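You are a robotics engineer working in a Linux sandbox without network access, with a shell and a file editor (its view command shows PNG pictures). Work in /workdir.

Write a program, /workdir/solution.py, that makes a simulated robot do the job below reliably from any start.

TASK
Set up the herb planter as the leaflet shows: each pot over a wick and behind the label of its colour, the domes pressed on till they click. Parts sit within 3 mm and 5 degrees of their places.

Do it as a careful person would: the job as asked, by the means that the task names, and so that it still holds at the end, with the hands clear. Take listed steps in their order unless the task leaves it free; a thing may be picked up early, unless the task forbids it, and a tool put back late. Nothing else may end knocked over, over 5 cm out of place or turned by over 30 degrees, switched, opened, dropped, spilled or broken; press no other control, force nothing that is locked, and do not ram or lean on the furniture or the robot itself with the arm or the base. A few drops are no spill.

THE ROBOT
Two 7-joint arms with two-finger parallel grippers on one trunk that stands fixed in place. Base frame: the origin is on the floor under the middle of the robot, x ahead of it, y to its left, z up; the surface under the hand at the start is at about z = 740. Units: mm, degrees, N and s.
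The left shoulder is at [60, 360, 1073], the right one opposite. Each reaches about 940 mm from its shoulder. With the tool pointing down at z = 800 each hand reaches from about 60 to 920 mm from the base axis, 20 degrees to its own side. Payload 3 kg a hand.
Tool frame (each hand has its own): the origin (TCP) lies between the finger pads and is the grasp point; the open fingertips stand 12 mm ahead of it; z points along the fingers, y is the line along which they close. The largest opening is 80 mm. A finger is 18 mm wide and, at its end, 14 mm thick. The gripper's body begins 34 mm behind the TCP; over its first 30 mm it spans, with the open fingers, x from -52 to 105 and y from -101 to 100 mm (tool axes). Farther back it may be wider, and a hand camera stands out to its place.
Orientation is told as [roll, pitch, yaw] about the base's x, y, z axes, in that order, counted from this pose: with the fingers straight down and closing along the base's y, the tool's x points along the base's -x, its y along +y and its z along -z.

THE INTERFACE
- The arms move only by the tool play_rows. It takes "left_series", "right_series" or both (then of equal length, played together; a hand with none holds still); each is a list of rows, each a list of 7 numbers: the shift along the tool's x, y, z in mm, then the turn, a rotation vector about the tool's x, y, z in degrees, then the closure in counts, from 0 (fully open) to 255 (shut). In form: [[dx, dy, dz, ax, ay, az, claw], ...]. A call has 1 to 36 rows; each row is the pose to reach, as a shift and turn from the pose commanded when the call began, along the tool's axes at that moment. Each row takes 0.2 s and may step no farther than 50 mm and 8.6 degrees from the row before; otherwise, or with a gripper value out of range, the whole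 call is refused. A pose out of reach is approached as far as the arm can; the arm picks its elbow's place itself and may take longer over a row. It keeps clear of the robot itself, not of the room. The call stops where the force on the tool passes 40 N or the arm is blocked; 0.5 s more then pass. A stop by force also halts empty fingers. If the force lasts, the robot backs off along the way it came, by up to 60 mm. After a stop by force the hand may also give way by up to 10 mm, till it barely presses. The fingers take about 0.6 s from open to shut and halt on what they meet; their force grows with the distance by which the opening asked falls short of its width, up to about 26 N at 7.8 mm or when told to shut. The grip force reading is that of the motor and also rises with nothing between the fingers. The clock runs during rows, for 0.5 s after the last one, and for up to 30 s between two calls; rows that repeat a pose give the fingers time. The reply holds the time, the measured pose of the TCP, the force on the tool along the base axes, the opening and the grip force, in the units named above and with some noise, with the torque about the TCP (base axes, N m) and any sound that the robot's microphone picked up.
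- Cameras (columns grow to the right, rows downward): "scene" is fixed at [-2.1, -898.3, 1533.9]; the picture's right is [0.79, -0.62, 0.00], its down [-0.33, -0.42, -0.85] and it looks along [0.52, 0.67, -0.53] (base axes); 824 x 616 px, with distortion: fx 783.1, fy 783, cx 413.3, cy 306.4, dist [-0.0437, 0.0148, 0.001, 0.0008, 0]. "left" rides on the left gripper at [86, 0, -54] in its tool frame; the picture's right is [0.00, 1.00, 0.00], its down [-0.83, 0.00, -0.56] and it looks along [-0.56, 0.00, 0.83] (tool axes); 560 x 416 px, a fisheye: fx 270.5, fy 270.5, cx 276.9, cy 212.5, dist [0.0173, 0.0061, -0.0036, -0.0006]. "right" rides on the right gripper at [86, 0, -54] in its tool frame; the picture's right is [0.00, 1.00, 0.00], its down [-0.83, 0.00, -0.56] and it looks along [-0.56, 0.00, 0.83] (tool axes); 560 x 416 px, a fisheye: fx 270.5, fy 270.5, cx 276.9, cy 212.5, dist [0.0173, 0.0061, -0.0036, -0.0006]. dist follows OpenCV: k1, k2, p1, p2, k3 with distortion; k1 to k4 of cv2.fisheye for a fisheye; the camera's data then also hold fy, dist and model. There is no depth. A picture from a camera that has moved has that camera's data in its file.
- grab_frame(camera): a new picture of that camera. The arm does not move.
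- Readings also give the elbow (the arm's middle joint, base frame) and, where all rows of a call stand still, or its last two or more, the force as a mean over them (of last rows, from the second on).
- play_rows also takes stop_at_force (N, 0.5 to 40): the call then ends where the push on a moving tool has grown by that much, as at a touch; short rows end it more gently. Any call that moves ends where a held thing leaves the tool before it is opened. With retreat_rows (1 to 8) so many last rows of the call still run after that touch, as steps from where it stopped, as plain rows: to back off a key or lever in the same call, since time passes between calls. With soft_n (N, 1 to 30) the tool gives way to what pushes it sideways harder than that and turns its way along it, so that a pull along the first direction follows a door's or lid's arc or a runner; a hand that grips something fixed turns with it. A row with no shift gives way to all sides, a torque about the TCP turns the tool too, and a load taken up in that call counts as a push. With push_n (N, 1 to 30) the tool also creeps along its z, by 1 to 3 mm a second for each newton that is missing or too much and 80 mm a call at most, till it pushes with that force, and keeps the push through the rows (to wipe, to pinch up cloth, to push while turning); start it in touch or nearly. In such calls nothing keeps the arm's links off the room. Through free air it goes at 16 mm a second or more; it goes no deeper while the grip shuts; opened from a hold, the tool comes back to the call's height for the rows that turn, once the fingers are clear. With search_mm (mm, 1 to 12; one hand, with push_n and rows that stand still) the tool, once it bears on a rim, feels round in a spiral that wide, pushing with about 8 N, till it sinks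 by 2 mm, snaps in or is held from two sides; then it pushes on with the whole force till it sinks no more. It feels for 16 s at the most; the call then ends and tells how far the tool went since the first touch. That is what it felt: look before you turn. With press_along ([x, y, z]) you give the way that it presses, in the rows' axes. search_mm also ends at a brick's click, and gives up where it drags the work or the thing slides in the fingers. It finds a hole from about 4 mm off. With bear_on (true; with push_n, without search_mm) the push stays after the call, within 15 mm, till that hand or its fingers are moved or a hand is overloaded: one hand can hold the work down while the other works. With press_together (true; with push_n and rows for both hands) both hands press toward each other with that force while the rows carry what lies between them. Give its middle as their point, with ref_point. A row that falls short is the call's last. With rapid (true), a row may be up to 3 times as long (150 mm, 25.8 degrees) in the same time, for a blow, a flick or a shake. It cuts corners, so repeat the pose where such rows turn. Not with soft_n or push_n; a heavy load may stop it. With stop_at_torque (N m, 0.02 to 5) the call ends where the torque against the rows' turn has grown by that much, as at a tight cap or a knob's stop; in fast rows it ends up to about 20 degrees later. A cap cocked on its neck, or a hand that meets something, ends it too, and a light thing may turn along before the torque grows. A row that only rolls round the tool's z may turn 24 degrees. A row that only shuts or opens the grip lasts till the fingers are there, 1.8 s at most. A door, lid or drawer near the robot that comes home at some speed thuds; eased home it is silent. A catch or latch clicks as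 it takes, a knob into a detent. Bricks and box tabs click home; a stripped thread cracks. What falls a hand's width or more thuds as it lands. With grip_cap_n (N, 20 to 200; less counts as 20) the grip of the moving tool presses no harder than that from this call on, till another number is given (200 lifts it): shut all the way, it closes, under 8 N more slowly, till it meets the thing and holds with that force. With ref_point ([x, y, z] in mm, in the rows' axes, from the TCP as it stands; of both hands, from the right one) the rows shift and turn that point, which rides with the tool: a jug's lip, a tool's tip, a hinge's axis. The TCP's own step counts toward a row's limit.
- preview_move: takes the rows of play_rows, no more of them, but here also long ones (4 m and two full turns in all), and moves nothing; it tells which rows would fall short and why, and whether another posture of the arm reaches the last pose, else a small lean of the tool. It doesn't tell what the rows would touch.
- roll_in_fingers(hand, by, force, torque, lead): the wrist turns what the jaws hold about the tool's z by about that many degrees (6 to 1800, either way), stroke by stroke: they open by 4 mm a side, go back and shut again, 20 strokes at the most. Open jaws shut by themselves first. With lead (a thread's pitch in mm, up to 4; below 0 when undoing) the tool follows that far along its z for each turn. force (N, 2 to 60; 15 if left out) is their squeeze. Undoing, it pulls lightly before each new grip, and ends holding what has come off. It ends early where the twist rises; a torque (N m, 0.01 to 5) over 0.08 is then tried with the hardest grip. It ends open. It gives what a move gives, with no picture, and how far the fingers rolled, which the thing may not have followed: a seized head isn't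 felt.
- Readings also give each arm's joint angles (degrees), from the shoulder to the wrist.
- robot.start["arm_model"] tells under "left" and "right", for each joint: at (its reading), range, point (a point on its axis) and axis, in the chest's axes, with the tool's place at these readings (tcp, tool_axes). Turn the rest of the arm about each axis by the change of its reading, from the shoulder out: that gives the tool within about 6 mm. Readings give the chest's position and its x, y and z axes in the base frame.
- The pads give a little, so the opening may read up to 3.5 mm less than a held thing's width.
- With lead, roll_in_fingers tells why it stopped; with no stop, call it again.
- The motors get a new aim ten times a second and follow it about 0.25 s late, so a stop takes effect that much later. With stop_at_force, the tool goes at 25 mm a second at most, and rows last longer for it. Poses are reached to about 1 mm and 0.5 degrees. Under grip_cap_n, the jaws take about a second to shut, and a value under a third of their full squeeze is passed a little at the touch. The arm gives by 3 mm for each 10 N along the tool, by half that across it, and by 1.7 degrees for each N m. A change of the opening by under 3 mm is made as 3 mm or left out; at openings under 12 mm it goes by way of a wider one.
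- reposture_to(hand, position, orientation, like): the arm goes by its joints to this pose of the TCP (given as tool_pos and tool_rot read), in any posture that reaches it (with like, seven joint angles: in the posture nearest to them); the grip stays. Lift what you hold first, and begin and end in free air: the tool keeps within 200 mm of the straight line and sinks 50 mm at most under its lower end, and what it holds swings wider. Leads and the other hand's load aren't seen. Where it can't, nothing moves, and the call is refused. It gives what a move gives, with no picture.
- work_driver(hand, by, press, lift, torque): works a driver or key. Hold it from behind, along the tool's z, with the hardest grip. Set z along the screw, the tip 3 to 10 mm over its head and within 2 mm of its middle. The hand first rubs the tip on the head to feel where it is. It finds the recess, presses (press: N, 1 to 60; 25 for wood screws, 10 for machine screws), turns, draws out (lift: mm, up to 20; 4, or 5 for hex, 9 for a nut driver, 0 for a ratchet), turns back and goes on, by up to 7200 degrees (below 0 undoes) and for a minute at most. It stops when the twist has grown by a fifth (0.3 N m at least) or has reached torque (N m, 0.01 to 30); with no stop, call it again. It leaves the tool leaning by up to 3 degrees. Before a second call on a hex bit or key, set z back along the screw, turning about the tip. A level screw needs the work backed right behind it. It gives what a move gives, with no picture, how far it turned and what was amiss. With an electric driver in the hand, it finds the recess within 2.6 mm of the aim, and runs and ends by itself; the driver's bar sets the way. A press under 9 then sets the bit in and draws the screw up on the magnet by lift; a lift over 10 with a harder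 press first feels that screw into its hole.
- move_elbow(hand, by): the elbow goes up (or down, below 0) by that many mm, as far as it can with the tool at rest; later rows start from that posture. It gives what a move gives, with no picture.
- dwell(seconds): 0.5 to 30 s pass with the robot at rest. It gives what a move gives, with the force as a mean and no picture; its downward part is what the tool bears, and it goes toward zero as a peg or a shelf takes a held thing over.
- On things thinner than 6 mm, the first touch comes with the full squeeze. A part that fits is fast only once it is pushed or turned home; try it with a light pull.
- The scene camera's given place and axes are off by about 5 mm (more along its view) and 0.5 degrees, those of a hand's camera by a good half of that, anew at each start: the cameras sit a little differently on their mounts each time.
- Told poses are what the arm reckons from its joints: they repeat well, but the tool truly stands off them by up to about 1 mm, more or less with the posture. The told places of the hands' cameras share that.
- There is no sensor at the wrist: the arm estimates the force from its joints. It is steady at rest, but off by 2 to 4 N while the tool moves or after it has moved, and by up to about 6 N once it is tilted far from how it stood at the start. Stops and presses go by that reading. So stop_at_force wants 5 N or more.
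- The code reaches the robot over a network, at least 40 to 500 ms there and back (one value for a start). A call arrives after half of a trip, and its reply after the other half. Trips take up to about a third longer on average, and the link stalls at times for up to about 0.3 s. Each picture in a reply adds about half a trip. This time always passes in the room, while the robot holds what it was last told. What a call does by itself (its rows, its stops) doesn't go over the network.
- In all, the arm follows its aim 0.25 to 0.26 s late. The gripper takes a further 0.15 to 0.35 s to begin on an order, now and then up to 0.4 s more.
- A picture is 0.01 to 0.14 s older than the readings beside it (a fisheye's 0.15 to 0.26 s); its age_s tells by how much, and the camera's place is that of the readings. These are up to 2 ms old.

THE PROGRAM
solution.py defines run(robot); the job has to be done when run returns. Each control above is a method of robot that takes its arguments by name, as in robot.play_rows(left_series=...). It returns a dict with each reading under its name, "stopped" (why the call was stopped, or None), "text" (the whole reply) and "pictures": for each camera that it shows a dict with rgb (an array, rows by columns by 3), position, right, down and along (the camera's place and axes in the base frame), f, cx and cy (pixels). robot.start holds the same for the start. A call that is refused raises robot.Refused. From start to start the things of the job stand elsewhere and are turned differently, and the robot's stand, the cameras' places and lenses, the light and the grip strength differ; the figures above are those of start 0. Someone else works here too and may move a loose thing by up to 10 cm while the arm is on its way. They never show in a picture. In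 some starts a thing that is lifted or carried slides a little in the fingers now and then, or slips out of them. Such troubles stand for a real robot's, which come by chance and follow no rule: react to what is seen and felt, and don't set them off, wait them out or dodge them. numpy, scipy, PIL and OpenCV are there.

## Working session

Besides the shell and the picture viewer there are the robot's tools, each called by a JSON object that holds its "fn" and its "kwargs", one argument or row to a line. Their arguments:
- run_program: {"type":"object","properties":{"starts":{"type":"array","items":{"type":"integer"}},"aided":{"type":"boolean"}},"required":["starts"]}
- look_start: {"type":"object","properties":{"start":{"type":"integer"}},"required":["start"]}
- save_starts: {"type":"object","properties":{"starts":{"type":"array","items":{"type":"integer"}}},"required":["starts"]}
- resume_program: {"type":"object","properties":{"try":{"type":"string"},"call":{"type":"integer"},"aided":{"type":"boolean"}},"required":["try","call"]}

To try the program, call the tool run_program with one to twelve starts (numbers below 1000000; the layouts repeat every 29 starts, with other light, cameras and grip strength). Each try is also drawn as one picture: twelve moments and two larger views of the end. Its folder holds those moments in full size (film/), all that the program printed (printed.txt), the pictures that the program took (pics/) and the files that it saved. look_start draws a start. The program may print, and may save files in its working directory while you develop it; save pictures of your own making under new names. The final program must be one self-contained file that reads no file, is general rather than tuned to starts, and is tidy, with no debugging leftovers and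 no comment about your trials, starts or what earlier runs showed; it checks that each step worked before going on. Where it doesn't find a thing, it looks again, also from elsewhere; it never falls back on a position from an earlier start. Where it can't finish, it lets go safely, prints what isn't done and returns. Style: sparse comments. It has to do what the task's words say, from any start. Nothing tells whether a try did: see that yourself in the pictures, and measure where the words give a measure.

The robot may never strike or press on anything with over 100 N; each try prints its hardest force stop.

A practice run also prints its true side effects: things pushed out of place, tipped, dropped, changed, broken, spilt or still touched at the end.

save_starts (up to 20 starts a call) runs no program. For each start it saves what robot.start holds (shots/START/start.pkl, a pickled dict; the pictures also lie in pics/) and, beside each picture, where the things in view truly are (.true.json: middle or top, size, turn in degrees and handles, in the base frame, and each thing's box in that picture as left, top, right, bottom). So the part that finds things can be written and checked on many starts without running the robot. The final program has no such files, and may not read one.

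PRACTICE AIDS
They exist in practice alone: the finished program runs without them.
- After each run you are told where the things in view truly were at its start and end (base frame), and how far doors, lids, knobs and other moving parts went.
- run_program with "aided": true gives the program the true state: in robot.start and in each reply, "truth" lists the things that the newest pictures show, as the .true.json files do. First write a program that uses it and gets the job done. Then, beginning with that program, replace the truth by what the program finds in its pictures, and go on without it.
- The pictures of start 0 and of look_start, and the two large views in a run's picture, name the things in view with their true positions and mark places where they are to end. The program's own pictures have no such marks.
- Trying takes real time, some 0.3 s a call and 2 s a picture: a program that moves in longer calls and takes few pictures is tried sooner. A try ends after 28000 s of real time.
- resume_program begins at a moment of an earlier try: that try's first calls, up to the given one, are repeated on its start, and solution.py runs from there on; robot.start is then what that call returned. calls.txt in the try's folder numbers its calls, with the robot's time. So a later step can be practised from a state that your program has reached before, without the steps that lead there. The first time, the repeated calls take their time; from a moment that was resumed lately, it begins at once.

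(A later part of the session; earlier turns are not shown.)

```bash
cd /workdir && wc -l dev/src/*.py && cat dev/src/10_model.py
```

```text
  280 dev/src/10_model.py
  222 dev/src/20_vision.py
   79 dev/src/30_arm.py
  179 dev/src/35_scene.py
   67 dev/src/40_plan.py
  258 dev/src/50_job.py
 1085 total
"""Sets up the herb planter in the leaflet's order: wicks, deck, pots, domes, labels, float.

Lengths are in mm, angles in degrees. Poses are 4 x 4 matrices. A hand's frame lies along
the base's axes when its fingers point down; a thing's frame has its origin at its foot.
"""
from dataclasses import dataclass, replace
from itertools import chain, product

import cv2
import numpy as np
from numpy.linalg import inv, norm
from scipy.ndimage import gaussian_filter1d
from scipy.optimize import least_squares
from scipy.spatial.transform import Rotation

UP = np.array([0.0, 0.0, 1.0])


# ---------------------------------------------------------------- poses and solids

def pose(x=0, y=0, z=0, yaw=0, lean=0, roll=0):
    m = np.eye(4)
    m[:3, :3] = Rotation.from_euler("xyz", [roll, -lean, yaw], degrees=True).as_matrix()
    m[:3, 3] = x, y, z
    return m


def coords(m):
    roll, pitch, yaw = Rotation.from_matrix(m[:3, :3]).as_euler("xyz", degrees=True)
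    return np.array([*m[:3, 3], yaw, -pitch, roll])


def nudge(step):
    """The pose made of a shift and a rotation vector."""
    m = pose(*step[:3])
    m[:3, :3] = Rotation.from_rotvec(step[3:], degrees=True).as_matrix()
    return m


def step_of(m):
    return np.r_[m[:3, 3], Rotation.from_matrix(m[:3, :3]).as_rotvec(degrees=True)]


def carry(m, points):
    return points @ m[:3, :3].T + m[:3, 3]


def raised(m, height):
    return pose(z=height) @ m


def angle(a, b):
    return np.degrees(np.arccos(np.clip(a @ b, -1, 1)))


def spread(low, high, pitch):
    return np.linspace(low, high, int(np.ceil((high - low) / pitch)) + 1)


def midpoints(length, pitch):
    count = max(2, int(length / pitch))
    return (np.arange(count)[:, None] + 0.5) / count


def stacked(pairs):
    return [np.vstack(column) for column in zip(*pairs)]


class Solid:
    """Solids with a tone are matched in pictures, "plain" ones only hide, "glass" ones do neither."""

    def distance(self, points):
        result = self.bulk(points)
        for cut in self.cuts:
            result = np.maximum(result, -cut.bulk(points))
        return result

    def edges(self, eye, pitch):
        """Points on the edges seen from eye, with tangents that have the solid on their left."""
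        found = self.outline(eye, pitch)
        for cut in self.cuts if eye[2] > self.high else ():
            points, tangents = cut.rim(self.high, pitch)
            found.append((points, -tangents))
        return stacked(found)


class Round(Solid):
    """An upright cylinder or cut cone."""

    def __init__(self, radius, low, high, tone=None, top=None, at=(0, 0), cuts=()):
        self.radii, self.at = (radius, top or radius), np.array([*at, 0.0])
        self.low, self.high, self.tone, self.cuts = low, high, tone, cuts

    def bulk(self, p):
        radius = np.interp(p[..., 2], (self.low, self.high), self.radii)
        side = np.hypot(p[..., 0] - self.at[0], p[..., 1] - self.at[1]) - radius
        end = np.maximum(self.low - p[..., 2], p[..., 2] - self.high)
        return np.where((side > 0) & (end > 0), np.hypot(side, end), np.maximum(side, end))

    def rim(self, z, pitch):
        radius = np.interp(z, (self.low, self.high), self.radii)
        turn = 2 * np.pi * midpoints(max(2 * np.pi * radius, 12 * pitch), pitch)
        out = np.hstack([np.cos(turn), np.sin(turn), 0 * turn])
        return self.at + z * UP + radius * out, np.cross(UP, out)

    def skin(self, pitch):
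        return np.vstack([self.rim(z, pitch)[0] for z in spread(self.low, self.high, pitch)])

    def outline(self, eye, pitch):
        slope = (self.radii[1] - self.radii[0]) / (self.high - self.low)
        found = []
        for z, facing in ((self.low, -1), (self.high, 1)):
            points, tangents = self.rim(z, pitch)
            cap = np.sign(facing * (eye[2] - z))
            keep = cap * ((eye - points) * (np.cross(tangents, UP) - slope * UP)).sum(1) < 0
            found.append((points[keep], cap * facing * tangents[keep]))
        sight = eye - self.at
        ratio = (self.radii[0] + slope * (sight[2] - self.low)) / (norm(sight[:2]) + 1e-9)
        for way in (-1, 1) if abs(ratio) < 1 else ():
            turn = np.arctan2(sight[1], sight[0]) + way * np.arccos(ratio)
            out = np.array([np.cos(turn), np.sin(turn), 0])
            run = (self.high - self.low) * (UP + slope * out)
            points = self.at + self.low * UP + self.radii[0] * out + midpoints(norm(run), pitch) * run
            found.append((points, np.tile(way * run / norm(run), (len(points), 1))))
        return found


class Box(Solid):
    """Each of x, y and z is a pair of bounds or half a width."""
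    FACES = np.vstack([np.eye(3), -np.eye(3)])

    def __init__(self, x, y, z, tone=None, cuts=()):
        self.bounds = np.array([b if np.ndim(b) else (-b, b) for b in (x, y, z)], float)
        self.middle, self.half = self.bounds.mean(1), np.ptp(self.bounds, axis=1) / 2
        self.high, self.tone, self.cuts = self.bounds[2, 1], tone, cuts

    def bulk(self, p):
        out = np.abs(p - self.middle) - self.half
        return norm(np.maximum(out, 0), axis=-1) + np.minimum(out.max(-1), 0)

    def skin(self, pitch):
        grid = np.stack(np.meshgrid(*(spread(*b, pitch) for b in self.bounds)), -1).reshape(-1, 3)
        return grid[self.bulk(grid) > -1e-6]

    def edge(self, seen, hidden, pitch):
        along = np.cross(seen, hidden)
        run = (np.abs(along) @ self.half) * along
        points = self.middle + (seen + hidden) * self.half + (2 * midpoints(2 * norm(run), pitch) - 1) * run
        return points, np.tile(along, (len(points), 1))

    def rim(self, z, pitch):
        points, tangents = stacked(self.edge(UP, side, pitch) for side in self.FACES if not side[2])
        return points + (z - self.high) * UP, tangents

    def outline(self, eye, pitch):
        seen = self.FACES @ (eye - self.middle) > np.abs(self.FACES) @ self.half
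        return [self.edge(a, b, pitch) for a in self.FACES[seen] for b in self.FACES[~seen] if not a @ b]


@dataclass
class Grip:
    point: tuple
    width: float      # opening while it holds
    opening: float    # opening on approach
    short: float = 0  # how far short of the point the tool stays


@dataclass
class Shape:
    solids: list
    grips: tuple = ()
    lying: float = 0     # its tilt when it lies on its side
    spins: bool = False  # round about its z

    def __post_init__(self):
        self.skin = np.vstack([solid.skin(8) for solid in self.solids])
        self.hull = Box(*np.stack([self.skin.min(0), self.skin.max(0)], 1))

    def distance(self, points, through=None):
        return np.min([solid.distance(points) for solid in self.solids if solid.tone != through], 0)


@dataclass(eq=False)
class Thing:
    kind: str
    shape: Shape
    pose: np.ndarray = None
    colour: str = ""
    seat: "Seat" = None

    def __str__(self):
        return f"{self.colour} {self.kind}".strip()

    def at(self, place):
        return replace(self, pose=place)

    @property
    def middle(self):
        return carry(self.pose, self.shape.hull.middle)

    @property
    def upright(self):
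        return self.pose[2, 2] > 0.85

    def distance(self, points, horizon, through=None):
        local = carry(inv(self.pose), points)
        near = (np.abs(local - self.shape.hull.middle) < self.shape.hull.half + horizon).all(-1)
        result = np.full(near.shape, float(horizon))
        if near.any():
            result[near] = np.minimum(self.shape.distance(local[near], through), horizon)
        return result


@dataclass(eq=False)
class Seat:
    kind: str
    base: Thing
    offset: np.ndarray
    depth: float = 0  # how far a part enters it; none for a bare spot
    colour: str = ""

    @property
    def pose(self):
        return self.base.pose @ self.offset

    def takes(self, part):
        return part.kind == self.kind and part.colour in ("", self.colour)


# ---------------------------------------------------------------- the kit

TABLE = 740
ROWS = {"orange": 95, "blue": 20, "yellow": -55}
ROW_X, SLOT_X, FLOAT_AT = 15, -38, (15, -116)
BOARD_HEIGHT, RIM_HEIGHT, DECK_HEIGHT, LIP_HEIGHT = 11, 60, 14.7, 6.7
WICK_HOLDERS = [(35, y) for y in (205, 267, 329)]
LABEL_HOLDERS = [(35, y) for y in (-200, -272, -344)]
FLOAT_HOLDER = (-60, -320)

BOARD = Shape([Box((-220, 80), 400, (-BOARD_HEIGHT, 0), "plain")]
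              + [Round(10, 0, 16, "plain", at=at) for at in WICK_HOLDERS]
              + [Box((x - 8, x + 8), (y - 20, y + 20), (0, 25), "plain") for x, y in LABEL_HOLDERS]
              + [Round(12, 0, 25, "plain", at=FLOAT_HOLDER)])
TROUGH = Shape([Box(55, 145, (0, RIM_HEIGHT), "white", [Box(51, 141, (5, 99))])]
               + [Round(11, 5, 20, "green", at=(ROW_X, y), cuts=[Round(5.5, 0, 99, at=(ROW_X, y))])
                  for y in ROWS.values()])
LEAFLET = Shape([Box((0, 0.2), 210, (0, 297), "white"), Box((-0.2, 0), (-190, -3), (12, 83), "oak"),
                 Box((1, 170), 210, (0, 297), "glass")])
DECK_CUTS = ([Round(26, -20, 99, at=(ROW_X, y)) for y in ROWS.values()] + [Round(6.3, -20, 99, at=FLOAT_AT)]
             + [Box((SLOT_X - 2.15, SLOT_X + 2.15), (y - 7.5, y + 7.5), (-20, 99)) for y in ROWS.values()])
DECK = Shape([Box(55, 145, (LIP_HEIGHT, DECK_HEIGHT), "oak", DECK_CUTS),
              Box(50, 140, (0, LIP_HEIGHT), "plain", DECK_CUTS)],
             [Grip((ROW_X, -17.5, 18), 22, 34)])
WICK = Shape([Round(5, 0, 55, "white")],
             [Grip((0, 0, 47), 10, 30)], lying=90, spins=True)
POTS = {colour: Shape([Round(19, 0, 42, colour, top=24), Round(29, 42, 58, colour),
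                       Round(23.3, 58, 64, colour, cuts=[Round(20, 63, 99)]), Round(16, 64, 86, "plain")],
                      [Grip((0, 0, 59), 57, 72)], lying=77, spins=True) for colour in ROWS}
DOME = Shape([Round(27.5, 0, 4, "green", cuts=[Round(24, -9, 99)]), Round(27, 4, 30, "glass"),
              Round(27, 30, 44, "glass", top=14), Round(6.5, 44, 59, "green")],
             [Grip((0, 0, 59), 13, 36)], lying=90, spins=True)
LABELS = {colour: Shape([Box(2, 18, (22, 46), colour), Box(2, 7, (0, 22), colour)],
                        [Grip((0, 0, 41), 35.5, 50)], lying=90) for colour in ROWS}
FLOAT = Shape([Round(6, 0, 50, "pale"), Round(11, 50, 64, "green"), Round(3.3, 64, 82, "red")],
              [Grip((0, 0, 63), 21, 40, 3.5), Grip((0, 0, 63), 21, 36, 6.5), Grip((0, 0, 37), 11.5, 26, 5)],
              lying=84, spins=True)


def hand_boxes(opening):
    """The fingers, then the gripper's body, its camera and the wrist, in the hand's frame."""
    inner = opening / 2
    fingers = [Box(9, sorted((way * (inner + near), way * (inner + far))), z)
               for way in (-1, 1) for near, far, z in ((0, 14, (-12, 8)), (0, 20, (8, 21)), (4, 26, (21, 34)))]
    return fingers + [Box(19, 102, (34, 60)), Box(28, 102, (60, 100)), Box((19, 53), 21, (45, 88)),
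                      Box((-111, -75), 14, (47, 86)), Box((-75, -28), 8, (62, 86)), Box(48, 48, (100, 250))]


def hand_skin(opening):
    boxes = hand_boxes(opening)
    return np.vstack([box.skin(pitch) for box, pitch in zip(boxes, [7] * 6 + [9, 16, 11, 10, 16, 32])])
```

```bash
cd /workdir && cat dev/src/20_vision.py dev/src/30_arm.py
```

```text
# ---------------------------------------------------------------- seeing

# Bounds of hue and the least saturation.
HUES = {"orange": (2, 21, 0.42), "red": (-15, 14, 0.45), "yellow": (38, 62, 0.44), "blue": (207, 236, 0.4),
        "green": (95, 170, 0.2), "oak": (19, 31, 0.38)}
TONES = [*HUES, "pale", "white"]


def ramp(value, width):
    return np.clip(0.5 + value / width, 0, 1)


class View:
    """One picture of a hand's camera."""

    def __init__(self, picture, arm):
        self.arm, self.hand, self.picture = arm, arm.pose, picture
        self.told = pose(*picture["position"])
        self.told[:3, :3] = np.array([picture["right"], picture["down"], picture["along"]]).T
        self.rgb = picture["rgb"] * np.float32(arm.balance / 255)
        smooth = cv2.GaussianBlur(self.rgb, (0, 0), 0.8)
        self.shade = np.log(smooth + 0.08)
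        hue, saturation, value = cv2.split(cv2.cvtColor(smooth, cv2.COLOR_RGB2HSV))
        tones = [ramp((high - low) / 2 - np.abs((hue - (low + high) / 2 + 180) % 360 - 180), 8)
                 * ramp(saturation - least, least * 0.6) * ramp(value - 0.05, 0.04) for low, high, least in HUES.values()]
        pale = ramp(0.27 - saturation, 0.15) * ramp(value - 0.07, 0.06)
        self.tones = np.dstack(tones + [pale, pale * ramp(smooth[..., 0] / (smooth[..., 2] + 1e-3) - 0.91, 0.12)])
        self.free = self.unmasked(arm.gap)

    @property
    def camera(self):
        return self.told @ self.arm.lens

    def project(self, points):
        p, lens = carry(inv(self.camera), points), self.picture
        radius = np.hypot(p[..., 0], p[..., 1]) + 1e-9
        theta = np.minimum(np.arctan2(radius, p[..., 2]), 1.5)
        scale = theta * np.polyval([*lens["dist"][3::-1], 1], theta ** 2) / radius
        return np.stack([lens["f"] * scale * p[..., 0] + lens["cx"], lens["fy"] * scale * p[..., 1] + lens["cy"]], -1)

    def unmasked(self, opening):
        """The pixels that show neither the hand nor the lens's border."""
        height, width = self.rgb.shape[:2]
        rows, columns = np.indices((height, width))
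        mask = np.uint8(np.hypot(columns - self.picture["cx"], rows - self.picture["cy"]) > 1.07 * self.picture["f"])
        mask[int(0.86 * height):] = mask[0] = mask[:, 0] = mask[:, -1] = 1
        for box in hand_boxes(opening)[:6]:
            corners = self.project(carry(self.hand, box.skin(50)))
            cv2.fillConvexPoly(mask, cv2.convexHull(np.int32(np.round(corners))), 1)
        return cv2.dilate(mask, np.ones((9, 9), np.uint8)) == 0

    def index(self, pixels):
        column, row = np.moveaxis(np.rint(pixels).astype(int), -1, 0)
        return row.clip(0, self.free.shape[0] - 1), column.clip(0, self.free.shape[1] - 1)

    def edges(self, thing, others):
        """The thing's edges that ought to show: points in its frame, outward normals in the picture, tones."""
        eye = carry(inv(thing.pose), self.camera[:3, 3])
        pitch = np.clip(norm(thing.shape.hull.half) / 14, 2, 4)
        found = []
        for solid in thing.shape.solids:
            if solid.tone in TONES:
                points, tangents = solid.edges(eye, pitch)
                alike = [other for other in thing.shape.solids if other is not solid and other.tone == solid.tone]
                keep = np.all([other.bulk(points) > 0.1 for other in alike] + [np.ones(len(points), bool)], 0)
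                found.append((points[keep], tangents[keep], np.full((keep.sum(), 1), TONES.index(solid.tone))))
        points, tangents, tones = stacked(found)
        world = carry(thing.pose, points)
        pixels = self.project(world)
        run = self.project(carry(thing.pose, points + 0.1 * tangents)) - pixels
        normals = run[:, ::-1] * [-1, 1] / (norm(run, axis=1)[:, None] + 1e-9)
        sight = self.camera[:3, 3] - world
        steps = np.arange(1.5, 150, 2.5)
        rays = world[:, None] + steps[:, None] * (sight / norm(sight, axis=1)[:, None])[:, None]
        passed = steps > norm(sight, axis=1)[:, None] - 10
        keep = self.free[self.index(pixels)] & ((thing.distance(rays, 3, "glass") > -0.2) | passed).all(1)
        for other in others:
            clear = other.distance(rays[keep], 3, "glass") > np.minimum(0.08 * steps, 2) - 0.5
            keep[keep] = (clear | passed[keep]).all(1)
        return points[keep], normals[keep], tones[keep, 0]

    def evidence(self, pixels, normals, tones, span):
        """How much each pixel looks like an edge with the given tone inside."""
        inner, outer = self.index(pixels - span * normals), self.index(pixels + span * normals)
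        contrast = norm(self.shade[inner] - self.shade[outer], axis=-1)
        match = self.tones[(*inner, tones)] * (1 - 0.6 * self.tones[(*outer, tones)])
        return contrast / (contrast + 0.2) * (0.2 + 0.8 * match) * self.free[inner]

    def measure(self, pixels, normals, tones, reach):
        """The nearest fitting edge along each normal, and a weight for it."""
        steps = np.arange(-reach - 1, reach + 1.01, 0.25)
        line = pixels[:, None] + steps[:, None] * normals[:, None]
        profile = cv2.remap(self.rgb, line.astype(np.float32), None, cv2.INTER_CUBIC)
        slope = 4 * norm(gaussian_filter1d(profile, 2.5, axis=1, order=1, mode="nearest"), axis=2)
        strength = slope / (profile.mean(2) + 0.15)
        match = self.tones[(*self.index(line - 1.7 * normals[:, None]), tones[:, None])]
        peak = (slope > np.roll(slope, 1, 1)) & (slope >= np.roll(slope, -1, 1)) & (np.abs(steps) <= reach)
        merit = peak * strength / (strength + 0.15) * (0.25 + 0.75 * match)
        best = (merit * np.exp(-0.5 * (steps / reach) ** 2)).argmax(1).clip(1, len(steps) - 2)
        each = np.arange(len(best))
        a, b, c = (slope[each, best + k] for k in (-1, 0, 1))
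        offset = steps[best] + 0.25 * np.clip(0.5 * (a - c) / np.minimum(a - 2 * b + c, -1e-9), -1, 1)
        return pixels + offset[:, None] * normals, merit[each, best]

    def flattened(self, tone, height, xs, ys):
        """The tone as it would lie on a level plane."""
        pixels = self.project(np.dstack([*np.meshgrid(xs, ys, indexing="ij"), np.full((len(xs), len(ys)), height)]))
        at = self.index(pixels)
        return np.float32(self.tones[(*at, TONES.index(tone))] * self.free[at])


def settle(view, thing, others, reach, axes=np.eye(3)[:2]):
    """Shifts the thing along two axes to where its outline matches best; returns the match and that pose."""
    points, normals, tones = view.edges(thing, others)
    if len(points) < 12:
        return 0, thing.pose
    pick = slice(None, None, len(points) // 150 + 1)
    world = carry(thing.pose, points[pick])
    pixel = np.median(norm(world - view.camera[:3, 3], axis=1)) / view.picture["f"]
    pitch = max(1.6 * pixel, reach / 18)
    steps = spread(-reach, reach, pitch)
    shifts = np.dstack(np.meshgrid(steps, steps)).reshape(-1, 2) @ axes
    span = max(2, 0.7 * pitch / pixel)
    score = view.evidence(view.project(world + shifts[:, None]), normals[pick], tones[pick], span).mean(1)
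    best = (score * (1 - 0.1 * (norm(shifts, axis=1) / reach) ** 2)).argmax()
    return score[best], pose(*shifts[best]) @ thing.pose


@dataclass
class Guess:
    """A thing whose pose is open by sigma along and about the axes of frame."""
    thing: Thing
    frame: np.ndarray
    sigma: tuple
    focus: np.ndarray = None


def adjust(views, guesses, others, lens=None, reaches=(3.5, 2, 1.5)):
    """Fits the guesses' poses, and the lens of the arm given as lens, to the edges in the views.

    Returns for each guess how well it matches in the last view, or None if too little of it shows there.
    """
    starts = [guess.thing.pose for guess in guesses]
    sigma = np.concatenate([guess.sigma for guess in guesses] + [[3, 3, 3, 0.4, 0.4, 0.4]] * bool(lens) + [[0.2]])
    first_lens = lens and lens.lens

    def apply(x):
        steps = x[:-1].reshape(-1, 6)
        for guess, start, step in zip(guesses, starts, steps):
            guess.thing.pose = guess.frame @ nudge(step) @ inv(guess.frame) @ start
        if lens:
            lens.lens = first_lens @ nudge(steps[-1])

    def misses(mark):
        view, thing, points, normals, found, weight = mark
        return ((view.project(carry(thing.pose, points)) - found) * normals).sum(1)

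    def residuals(z):
        apply(z * sigma)
        errors = [(misses(mark) + z[-1] * sigma[-1], mark[-1]) for mark in marks]
        return np.concatenate([z] + [np.sign(e) * np.sqrt(w * np.log1p((e / 0.4) ** 2)) for e, w in errors])

    z, everything = np.zeros(len(sigma)), others + [guess.thing for guess in guesses]
    for reach in reaches:
        marks = []
        for view in views:
            for guess in guesses:
                thing = guess.thing
                points, normals, tones = view.edges(thing, [other for other in everything if other is not thing])
                world = carry(thing.pose, points)
                if guess.focus is not None:
                    near = norm(world - guess.focus, axis=1) < 75
                    points, normals, tones, world = points[near], normals[near], tones[near], world[near]
                if len(points) >= 12:
                    marks.append((view, thing, points, normals, *view.measure(view.project(world), normals, tones, reach)))
        z = least_squares(residuals, z, max_nfev=12, xtol=1e-3, ftol=1e-3).x
        apply(z * sigma)
    scores = {mark[1]: np.mean(np.minimum(2 * mark[-1], 1) * np.exp(-0.5 * (misses(mark) / 0.9) ** 2))
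              for mark in marks if mark[0] is views[-1]}
    return [scores.get(guess.thing) for guess in guesses]


def sightings(view, thing, rests, region, count):
    """Poses, out of the rest poses shifted across the region, at which the thing's tones show best."""
    pitch = 2.0
    xs, ys = (np.arange(low, high, pitch) for low, high in region)
    half = int((norm(thing.shape.skin - thing.shape.hull.middle, axis=1).max() + 14) / pitch)
    cells = pitch * np.arange(-half, half + 1)
    best, which = np.full((len(xs), len(ys)), -1.0), np.zeros((len(xs), len(ys)), int)
    poses = []
    for rest, yaws in rests:
        rest = pose(*-thing.at(rest).middle[:2]) @ rest
        heights = carry(rest, thing.shape.skin)[:, 2]
        levels = np.arange(heights.min() + 0.7, heights.max(), 2.5)
        grid = carry(inv(rest), np.stack(np.meshgrid(cells, cells, levels, indexing="ij"), -1))
        solids = [solid for solid in thing.shape.solids if solid.tone != "glass"]
        tops = np.array([np.where(solid.distance(grid) < 0, levels, -np.inf).max(-1) for solid in solids])
        owner = np.where(np.isfinite(tops.max(0)), tops.argmax(0), -1)
        layers = []
        for k, solid in enumerate(solids):
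            inside = owner == k
            if solid.tone in TONES and inside.sum() > 4:
                alike = np.isin(owner, [j for j, other in enumerate(solids) if other.tone == solid.tone])
                around = (cv2.dilate(np.uint8(inside), np.ones((9, 9), np.uint8)) > 0) & ~alike
                height = np.median(tops[k][inside]) if rest[2, 2] > 0.85 else thing.at(rest).middle[2]
                kernel = np.float32(inside / inside.sum() - around / max(around.sum(), 1))
                layers.append((view.flattened(solid.tone, height, xs, ys), kernel))
        for yaw in yaws:
            turn = cv2.getRotationMatrix2D((half, half), float(yaw), 1)
            score = np.mean([cv2.filter2D(layer, -1, cv2.warpAffine(kernel, turn, kernel.shape))
                             for layer, kernel in layers], 0)
            which[score > best] = len(poses)
            best = np.maximum(best, score)
            poses.append(pose(yaw=yaw) @ rest)
    found = []
    while len(found) < count and best.max() > 0.1:
        i, j = np.unravel_index(best.argmax(), best.shape)
        found.append(pose(xs[i], ys[j]) @ poses[which[i, j]])
        best[max(i - 10, 0):i + 11, max(j - 10, 0):j + 11] = -1
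    return found


# ---------------------------------------------------------------- moving the arms

class Trouble(Exception):
    """A step did not work; it may be tried anew."""


class Arm:
    TOOL_AXES = np.array([-1, 1, -1] * 2)
    REACH = 704

    def __init__(self, robot, name):
        self.robot, self.name = robot, name
        self.side = 1 if name == "left" else -1
        self.shoulder = np.add(robot.start["chest position"], [60, 360 * self.side, 0])
        self.opening = 80
        self.lens, self.balance = np.eye(4), np.ones(3)
        self.load = self.hold = self.width = None
        self.read(robot.start)
        self.aim = self.pose

    def read(self, reply):
        roll, pitch, yaw = reply[self.name + "_tool_rot"]
        self.pose = pose(*reply[self.name + "_tool_pos"], yaw, -pitch, roll)
        self.gap = reply[self.name + "_opening"]
        self.joints = reply[self.name + "_joint angles"]
        self.elbow = np.array(reply[self.name + "_elbow"])
        self.stopped, self.heard = reply["stopped"] or "", str(reply.get("heard") or "")

    def stretch(self, m):
        """Distance from the shoulder to the wrist."""
        flange = m[:3, 3] + 207 * m[:3, 2] - self.shoulder
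        along = flange @ m[:3, 2]
        return np.hypot(along, norm(flange - along * m[:3, 2]) - 88)

    def bearing(self, m):
        return np.degrees(np.arctan2(*(m[:3, 3] - self.shoulder)[1::-1]))

    def twist(self, m):
        """The hand's yaw against the arm's bearing, within the wrist's travel."""
        middle = -45 * self.side
        return (np.degrees(np.arctan2(-m[0, 1], m[1, 1])) - self.bearing(m) - middle + 180) % 360 + middle - 180

    def between(self, start, goal, pace, turn=7):
        """Evenly spaced poses after start, up to goal, that turn the way the wrist can."""
        a, b = coords(start), coords(goal)
        for c, m in ((a, start), (b, goal)):
            c[3] += 360 * round((self.bearing(m) + self.twist(m) - c[3]) / 360)
        count = int(max(norm((b - a)[:3]) / pace, norm((b - a)[3:]) / turn)) + 1
        return [pose(*(a + (b - a) * k / count)) for k in range(1, count + 1)]

    def rows(self, path):
        claw = round((80 - self.opening) * 255 / 80)
        return {self.name + "_series": [[*map(float, step_of(inv(self.aim) @ m) * self.TOOL_AXES), claw] for m in path]}

    def play(self, path, trim=0.6, **options):
        """Follows the path; tells whether it ran to its end."""
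        for k in range(0, len(path), 22):
            part = path[k:k + 22]
            self.read(self.robot.play_rows(**self.rows(part), **options))
            miss = step_of(inv(part[-1]) @ self.pose)
            astray = norm(miss[:3]) > 6 or norm(miss[3:]) > 3
            if self.stopped or astray:
                self.aim = self.pose
                return False
            # Rows count from the pose last commanded, which is only known through the readings.
            self.aim = part[-1] @ nudge(miss * trim)
        return True

    def go(self, goal, pace=40, **options):
        return self.play(self.between(self.aim, goal, pace) + [goal], **options)

    def reaches(self, path):
        return not any("fall short" in key for key in self.robot.preview_move(**self.rows(path)))

    def set_opening(self, opening):
        self.opening = opening
        self.play([self.aim] * 3, trim=0)
```

```bash
cd /workdir && cat dev/src/35_scene.py dev/src/40_plan.py
```

```text
# ---------------------------------------------------------------- knowing where things are

SURE = 0.45  # match from which a thing counts as seen


def resting(shape, tilt):
    """The pose of a shape that rests on z = 0 with that tilt."""
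    tipped = pose(lean=-tilt)
    return raised(tipped, -carry(tipped, shape.skin)[:, 2].min())


class Scene:
    def __init__(self, robot):
        self.robot = robot
        self.arms = [Arm(robot, "left"), Arm(robot, "right")]
        self.trough, self.board = Thing("trough", TROUGH), Thing("board", BOARD)
        self.leaflet, self.deck = Thing("leaflet", LEAFLET), Thing("deck", DECK)
        self.pots = {colour: Thing("pot", POTS[colour], colour=colour) for colour in ROWS}
        self.parts = [*(Thing("wick", WICK) for _ in ROWS), self.deck, *self.pots.values(),
                      *(Thing("dome", DOME) for _ in ROWS),
                      *(Thing("label", LABELS[colour], colour=colour) for colour in ROWS), Thing("float", FLOAT)]
        self.holders = [*(Seat("wick", self.board, pose(*at), 16) for at in WICK_HOLDERS),
                        *(Seat("label", self.board, pose(*at, 3), 22) for at in LABEL_HOLDERS),
                        Seat("float", self.board, pose(*FLOAT_HOLDER), 25)]
        rows = list(ROWS.items())
        self.seats = [*(Seat("wick", self.trough, pose(ROW_X, y, 6), 14, c) for c, y in rows[::-1]),
                      Seat("deck", self.trough, pose(z=RIM_HEIGHT - LIP_HEIGHT), LIP_HEIGHT),
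                      *(Seat("pot", self.deck, pose(ROW_X, y, DECK_HEIGHT - 42), 42, c) for c, y in rows[::-1]),
                      *(Seat("dome", self.pots[c], pose(z=58), 6, c) for c in ROWS),
                      *(Seat("label", self.deck, pose(SLOT_X, y, DECK_HEIGHT - 22), 22, c) for c, y in rows),
                      Seat("float", self.deck, pose(*FLOAT_AT, DECK_HEIGHT - 50), 50)]

    @property
    def level(self):
        return self.board.pose[2, 3]

    def others(self, *leave):
        things = [self.board, self.trough, self.leaflet, *self.parts]
        return [thing for thing in things if thing.pose is not None and thing not in leave]

    def occupant(self, seat):
        return next((part for part in self.parts if part.seat is seat), None)

    def floor(self, point):
        above_board = self.board.distance(np.array([[*point[:2], self.level - 1]]), 1)[0] < 0
        return self.level - BOARD_HEIGHT * (not above_board)

    def look(self, arm):
        if arm.load:
            arm.load.pose = arm.pose @ arm.hold
        return View(self.robot.grab_frame(camera=arm.name)["pictures"][arm.name], arm)

    def fit(self, views, thing, sigma, frame=None, **options):
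        frame = pose(*thing.middle) if frame is None else frame
        return adjust(views, [Guess(thing, frame, sigma)], self.others(thing), **options)[0]

    def match_loose(self, view, thing, reach):
        """Fits a thing that stands or lies free, starting from its present pose."""
        thing.pose = settle(view, thing, self.others(thing), reach)[1]
        tilt = 1.5 if thing is self.deck else 0.1
        turn = 0.01 if thing.shape.spins and thing.upright else 8
        score = self.fit([view], thing, (5, 5, 6, tilt, tilt, turn), reaches=(5, 3, 2))
        skin = carry(thing.pose, thing.shape.skin)
        sink = skin[:, 2].min() - max(self.floor(point) for point in (thing.middle, skin[skin[:, 2].argmin()]))
        if score and abs(sink) < 7:
            sight = thing.middle - view.camera[:3, 3]
            thing.pose = pose(*sight * -sink / min(sight[2], -20)) @ thing.pose
            score = self.fit([view], thing, (5, 5, 0.1, tilt, tilt, turn), reaches=(2, 1.5))
        return score

    def match_seated(self, view, thing):
        thing.pose = settle(view, thing, self.others(thing), 4, np.array([view.hand[:3, 1], UP]))[1]
        turn = 0.01 if thing.shape.spins else 2
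        return self.fit([view], thing, (1, 1, 3, 2, 2, turn), frame=thing.pose)

    def confirm(self, view, thing, reach=16):
        """Tells whether the thing is still there, or None if the view can't; refines its pose."""
        before = thing.pose
        if len(view.edges(thing, self.others(thing))[0]) < 20:
            return None
        score = self.match_seated(view, thing) if thing.seat else self.match_loose(view, thing, reach)
        if (score or 0) < SURE:
            thing.pose = before
        return (score or 0) >= SURE

    def distinct(self, thing):
        """Whether the thing's pose leaves room for all that is already known."""
        core = carry(thing.pose, thing.shape.skin)
        return all(np.mean(other.distance(core, 3) < (2 if other.shape is thing.shape else -3)) < 0.25
                   for other in self.others(thing))

    def best_of(self, thing, trials):
        """Leaves the thing as the best of the trials found it, or without a pose."""
        best = SURE, None, None
        for score in trials:
            if score and score > best[0] and self.distinct(thing):
                best = score, thing.pose, thing.seat
                if score > 0.7:
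                    break
        _, thing.pose, thing.seat = best
        return thing.pose is not None

    def spot(self, view, part):
        """Seeks a part in one view: in the seats of its kind, then standing, then lying."""
        def trials():
            for seat in self.holders + self.seats:
                if seat.kind == part.kind and seat.base.pose is not None and self.occupant(seat) in (None, part):
                    part.pose, part.seat = seat.pose, seat
                    yield self.match_seated(view, part) if self.may_sit(part, seat) else None
            part.seat = None
            x, y = self.trough.pose[:2, 3]
            region = (x - 330, x + 230), (max(y - 620, view.hand[1, 3] - 480), min(y + 620, view.hand[1, 3] + 480))
            tilts = [0] * (part.kind not in ("wick", "label")) + [part.shape.lying] * bool(part.shape.lying)
            for tilt in tilts:
                yaws = [0] if part.shape.spins and not tilt else range(0, 360, 3 if part is self.deck else 12)
                rest = raised(resting(part.shape, tilt), self.level)
                for place in sightings(view, part, [(rest, yaws)], region, 6):
                    part.pose = raised(place, self.floor(part.at(place).middle) - self.level)
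                    if self.distinct(part):
                        yield self.match_loose(view, part, 12)
        return self.best_of(part, trials())

    def may_sit(self, part, seat):
        return seat.base in (self.board, self.trough) or seat.base.seat in self.seats

    def spot_trough(self, view, level):
        def trials():
            rests = [(pose(z=level), range(-45, 46, 3))]
            for self.trough.pose in sightings(view, self.trough, rests, ((350, 1000), (-450, 450)), 4):
                self.trough.pose = settle(view, self.trough, [], 12)[1]
                yield self.fit([view], self.trough, (5, 5, 1, 0.01, 0.01, 3), reaches=(6, 3, 2))
        return self.best_of(self.trough, trials())

    def spot_leaflet(self, view):
        """Seeks the leaflet, which leans back behind the trough."""
        def trials():
            starts = [self.board.pose @ pose(140, y, -BOARD_HEIGHT, yaw, -27)
                      for y in (-60, 60) for yaw in range(-21, 22, 3)]
            matches = [settle(view, self.leaflet.at(start), self.others(self.leaflet), 75) for start in starts]
            for _, self.leaflet.pose in sorted(matches, key=lambda match: -match[0])[:3]:
                yield self.fit([view], self.leaflet, (9, 9, 0.1, 0.01, 0.5, 3), frame=pose(*self.leaflet.pose[:3, 3]),
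                               reaches=(7, 4, 2))
        return self.best_of(self.leaflet, trials())

    def balance(self, view):
        """Sets the camera's white by the trough."""
        at = view.index(view.project(carry(self.trough.pose, Box(45, 135, (59, 60)).skin(5))))
        if view.free[at].sum() > 100:
            white = np.median(view.picture["rgb"][at][view.free[at]], 0) + 1
            view.arm.balance = white.mean() / white

    def calibrate(self, arm, views):
        """Finds how the camera sits on its hand from views of the trough and the deck."""
        guesses = [Guess(self.trough, self.trough.pose, (6, 6, 1, 0.1, 0.1, 1))]
        if self.deck.pose is not None:
            guesses.append(Guess(self.deck, self.deck.pose, (6, 6, 2, 0.5, 0.5, 1)))
        adjust(views, guesses, [], lens=arm, reaches=(7, 4, 3, 2, 1.5))
        self.board.pose = self.trough.pose

    def check_hold(self, view):
        """Measures how the part lies in the fingers."""
        arm, part = view.arm, view.arm.load
        expected = part.pose
        part.pose = settle(view, part, self.others(part), 10, view.hand[:3, [0, 2]].T)[1]
        score = self.fit([view], part, (1.5, 0.4, 1.5, 0.5, 3, 0.01 if part.shape.spins else 1), frame=view.hand)
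        if (score or 0) < SURE * 0.7:
            part.pose = expected
        arm.hold = inv(view.hand) @ part.pose

    def sight_seat(self, view, seat):
        """Refines the pose of what a seat belongs to, by its edges near the seat."""
        base, before = seat.base, seat.base.pose
        if base is self.board:
            return
        guess = Guess(base, seat.pose, (1.5, 1.5, 0.3, 0.1, 0.1, 0.1), None if seat.kind == "deck" else carry(seat.pose, UP * 30))
        if (adjust([view], [guess], self.others(base))[0] or 0) < SURE:
            base.pose = before


# ---------------------------------------------------------------- choosing a hand and a grip

RELEASE = 9


@dataclass
class Plan:
    cost: float
    arm: Arm
    grip: Grip
    hand: np.ndarray  # in the part's frame
    goal: np.ndarray


def gaps(points, things, table, horizon):
    """Least distance from each set of points to each thing and to the table."""
    found = [thing.distance(points, horizon).min(-1) for thing in things]
    return np.stack(found + [np.minimum(points[..., 2].min(-1) - table, horizon)], -1)


def crowding(hands, skin, things, table):
    points = np.einsum("kij,nj->kni", hands[:, :3, :3], skin) + hands[:, None, :3, 3]
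    room = gaps(points, things, table, 14)
    return np.where(room.min(-1) < 1, np.inf, (((14 - room) / 6) ** 2).sum(-1))


def strain(arm, hand):
    stretch = max(arm.stretch(hand), arm.stretch(raised(hand, 100)))
    twist = arm.twist(hand)
    if stretch > arm.REACH or abs(twist + 45 * arm.side) > 150:
        return np.inf
    lean = angle(hand[:3, 2], UP)
    across = max(0, -arm.side * hand[1, 3] - 80)
    return (max(0, stretch - 660) / 25) ** 2 + (twist / 90) ** 2 + (lean / 25) ** 2 + (across / 80) ** 2


def plans(arms, part, start, goal, things, table):
    """Ways to take the part from start to goal with one grip, the best first."""
    shape, found = part.shape, []
    turns = np.array([pose(yaw=yaw) for yaw in range(0, 360, 10 if shape.spins else 180)])
    for grip in shape.grips:
        skins = hand_skin(grip.opening), hand_skin(grip.width + RELEASE)
        for lean in range(-135, 136, 5):
            holds = pose(*grip.point) @ turns @ pose(lean=lean) @ pose(z=grip.short)
            ends = []
            for at in (start, goal):
                hands = at @ holds
                cost = np.full((len(arms), len(turns)), np.inf)
                for k in np.flatnonzero((np.abs(hands[:, 2, 1]) < 0.12) & (hands[:, 2, 2] > 0.57)):
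                    cost[:, k] = [strain(arm, hands[k]) for arm in arms]
                ends.append((at, hands, cost))
            if np.isinf(sum(cost.min(1) for _, _, cost in ends)).all():
                continue
            for (at, hands, cost), skin in zip(ends, skins):
                able = np.isfinite(cost).any(0)
                cost[:, able] += crowding(hands[able], skin, things + [part.at(at)], table)
            for arm, picks, puts in zip(arms, ends[0][2], ends[1][2]):
                pick_twist, put_twist = ([arm.twist(hand) for hand in hands] for _, hands, _ in ends)
                total = picks[:, None] + puts + np.abs(np.subtract.outer(pick_twist, put_twist)) / 120
                if not shape.spins:
                    total[~np.eye(len(turns), dtype=bool)] = np.inf
                i, j = np.unravel_index(total.argmin(), total.shape)
                if np.isfinite(total[i, j]):
                    found.append(Plan(total[i, j], arm, grip, holds[i], goal @ holds[j] @ inv(holds[i])))
    return sorted(found, key=lambda plan: plan.cost)
```

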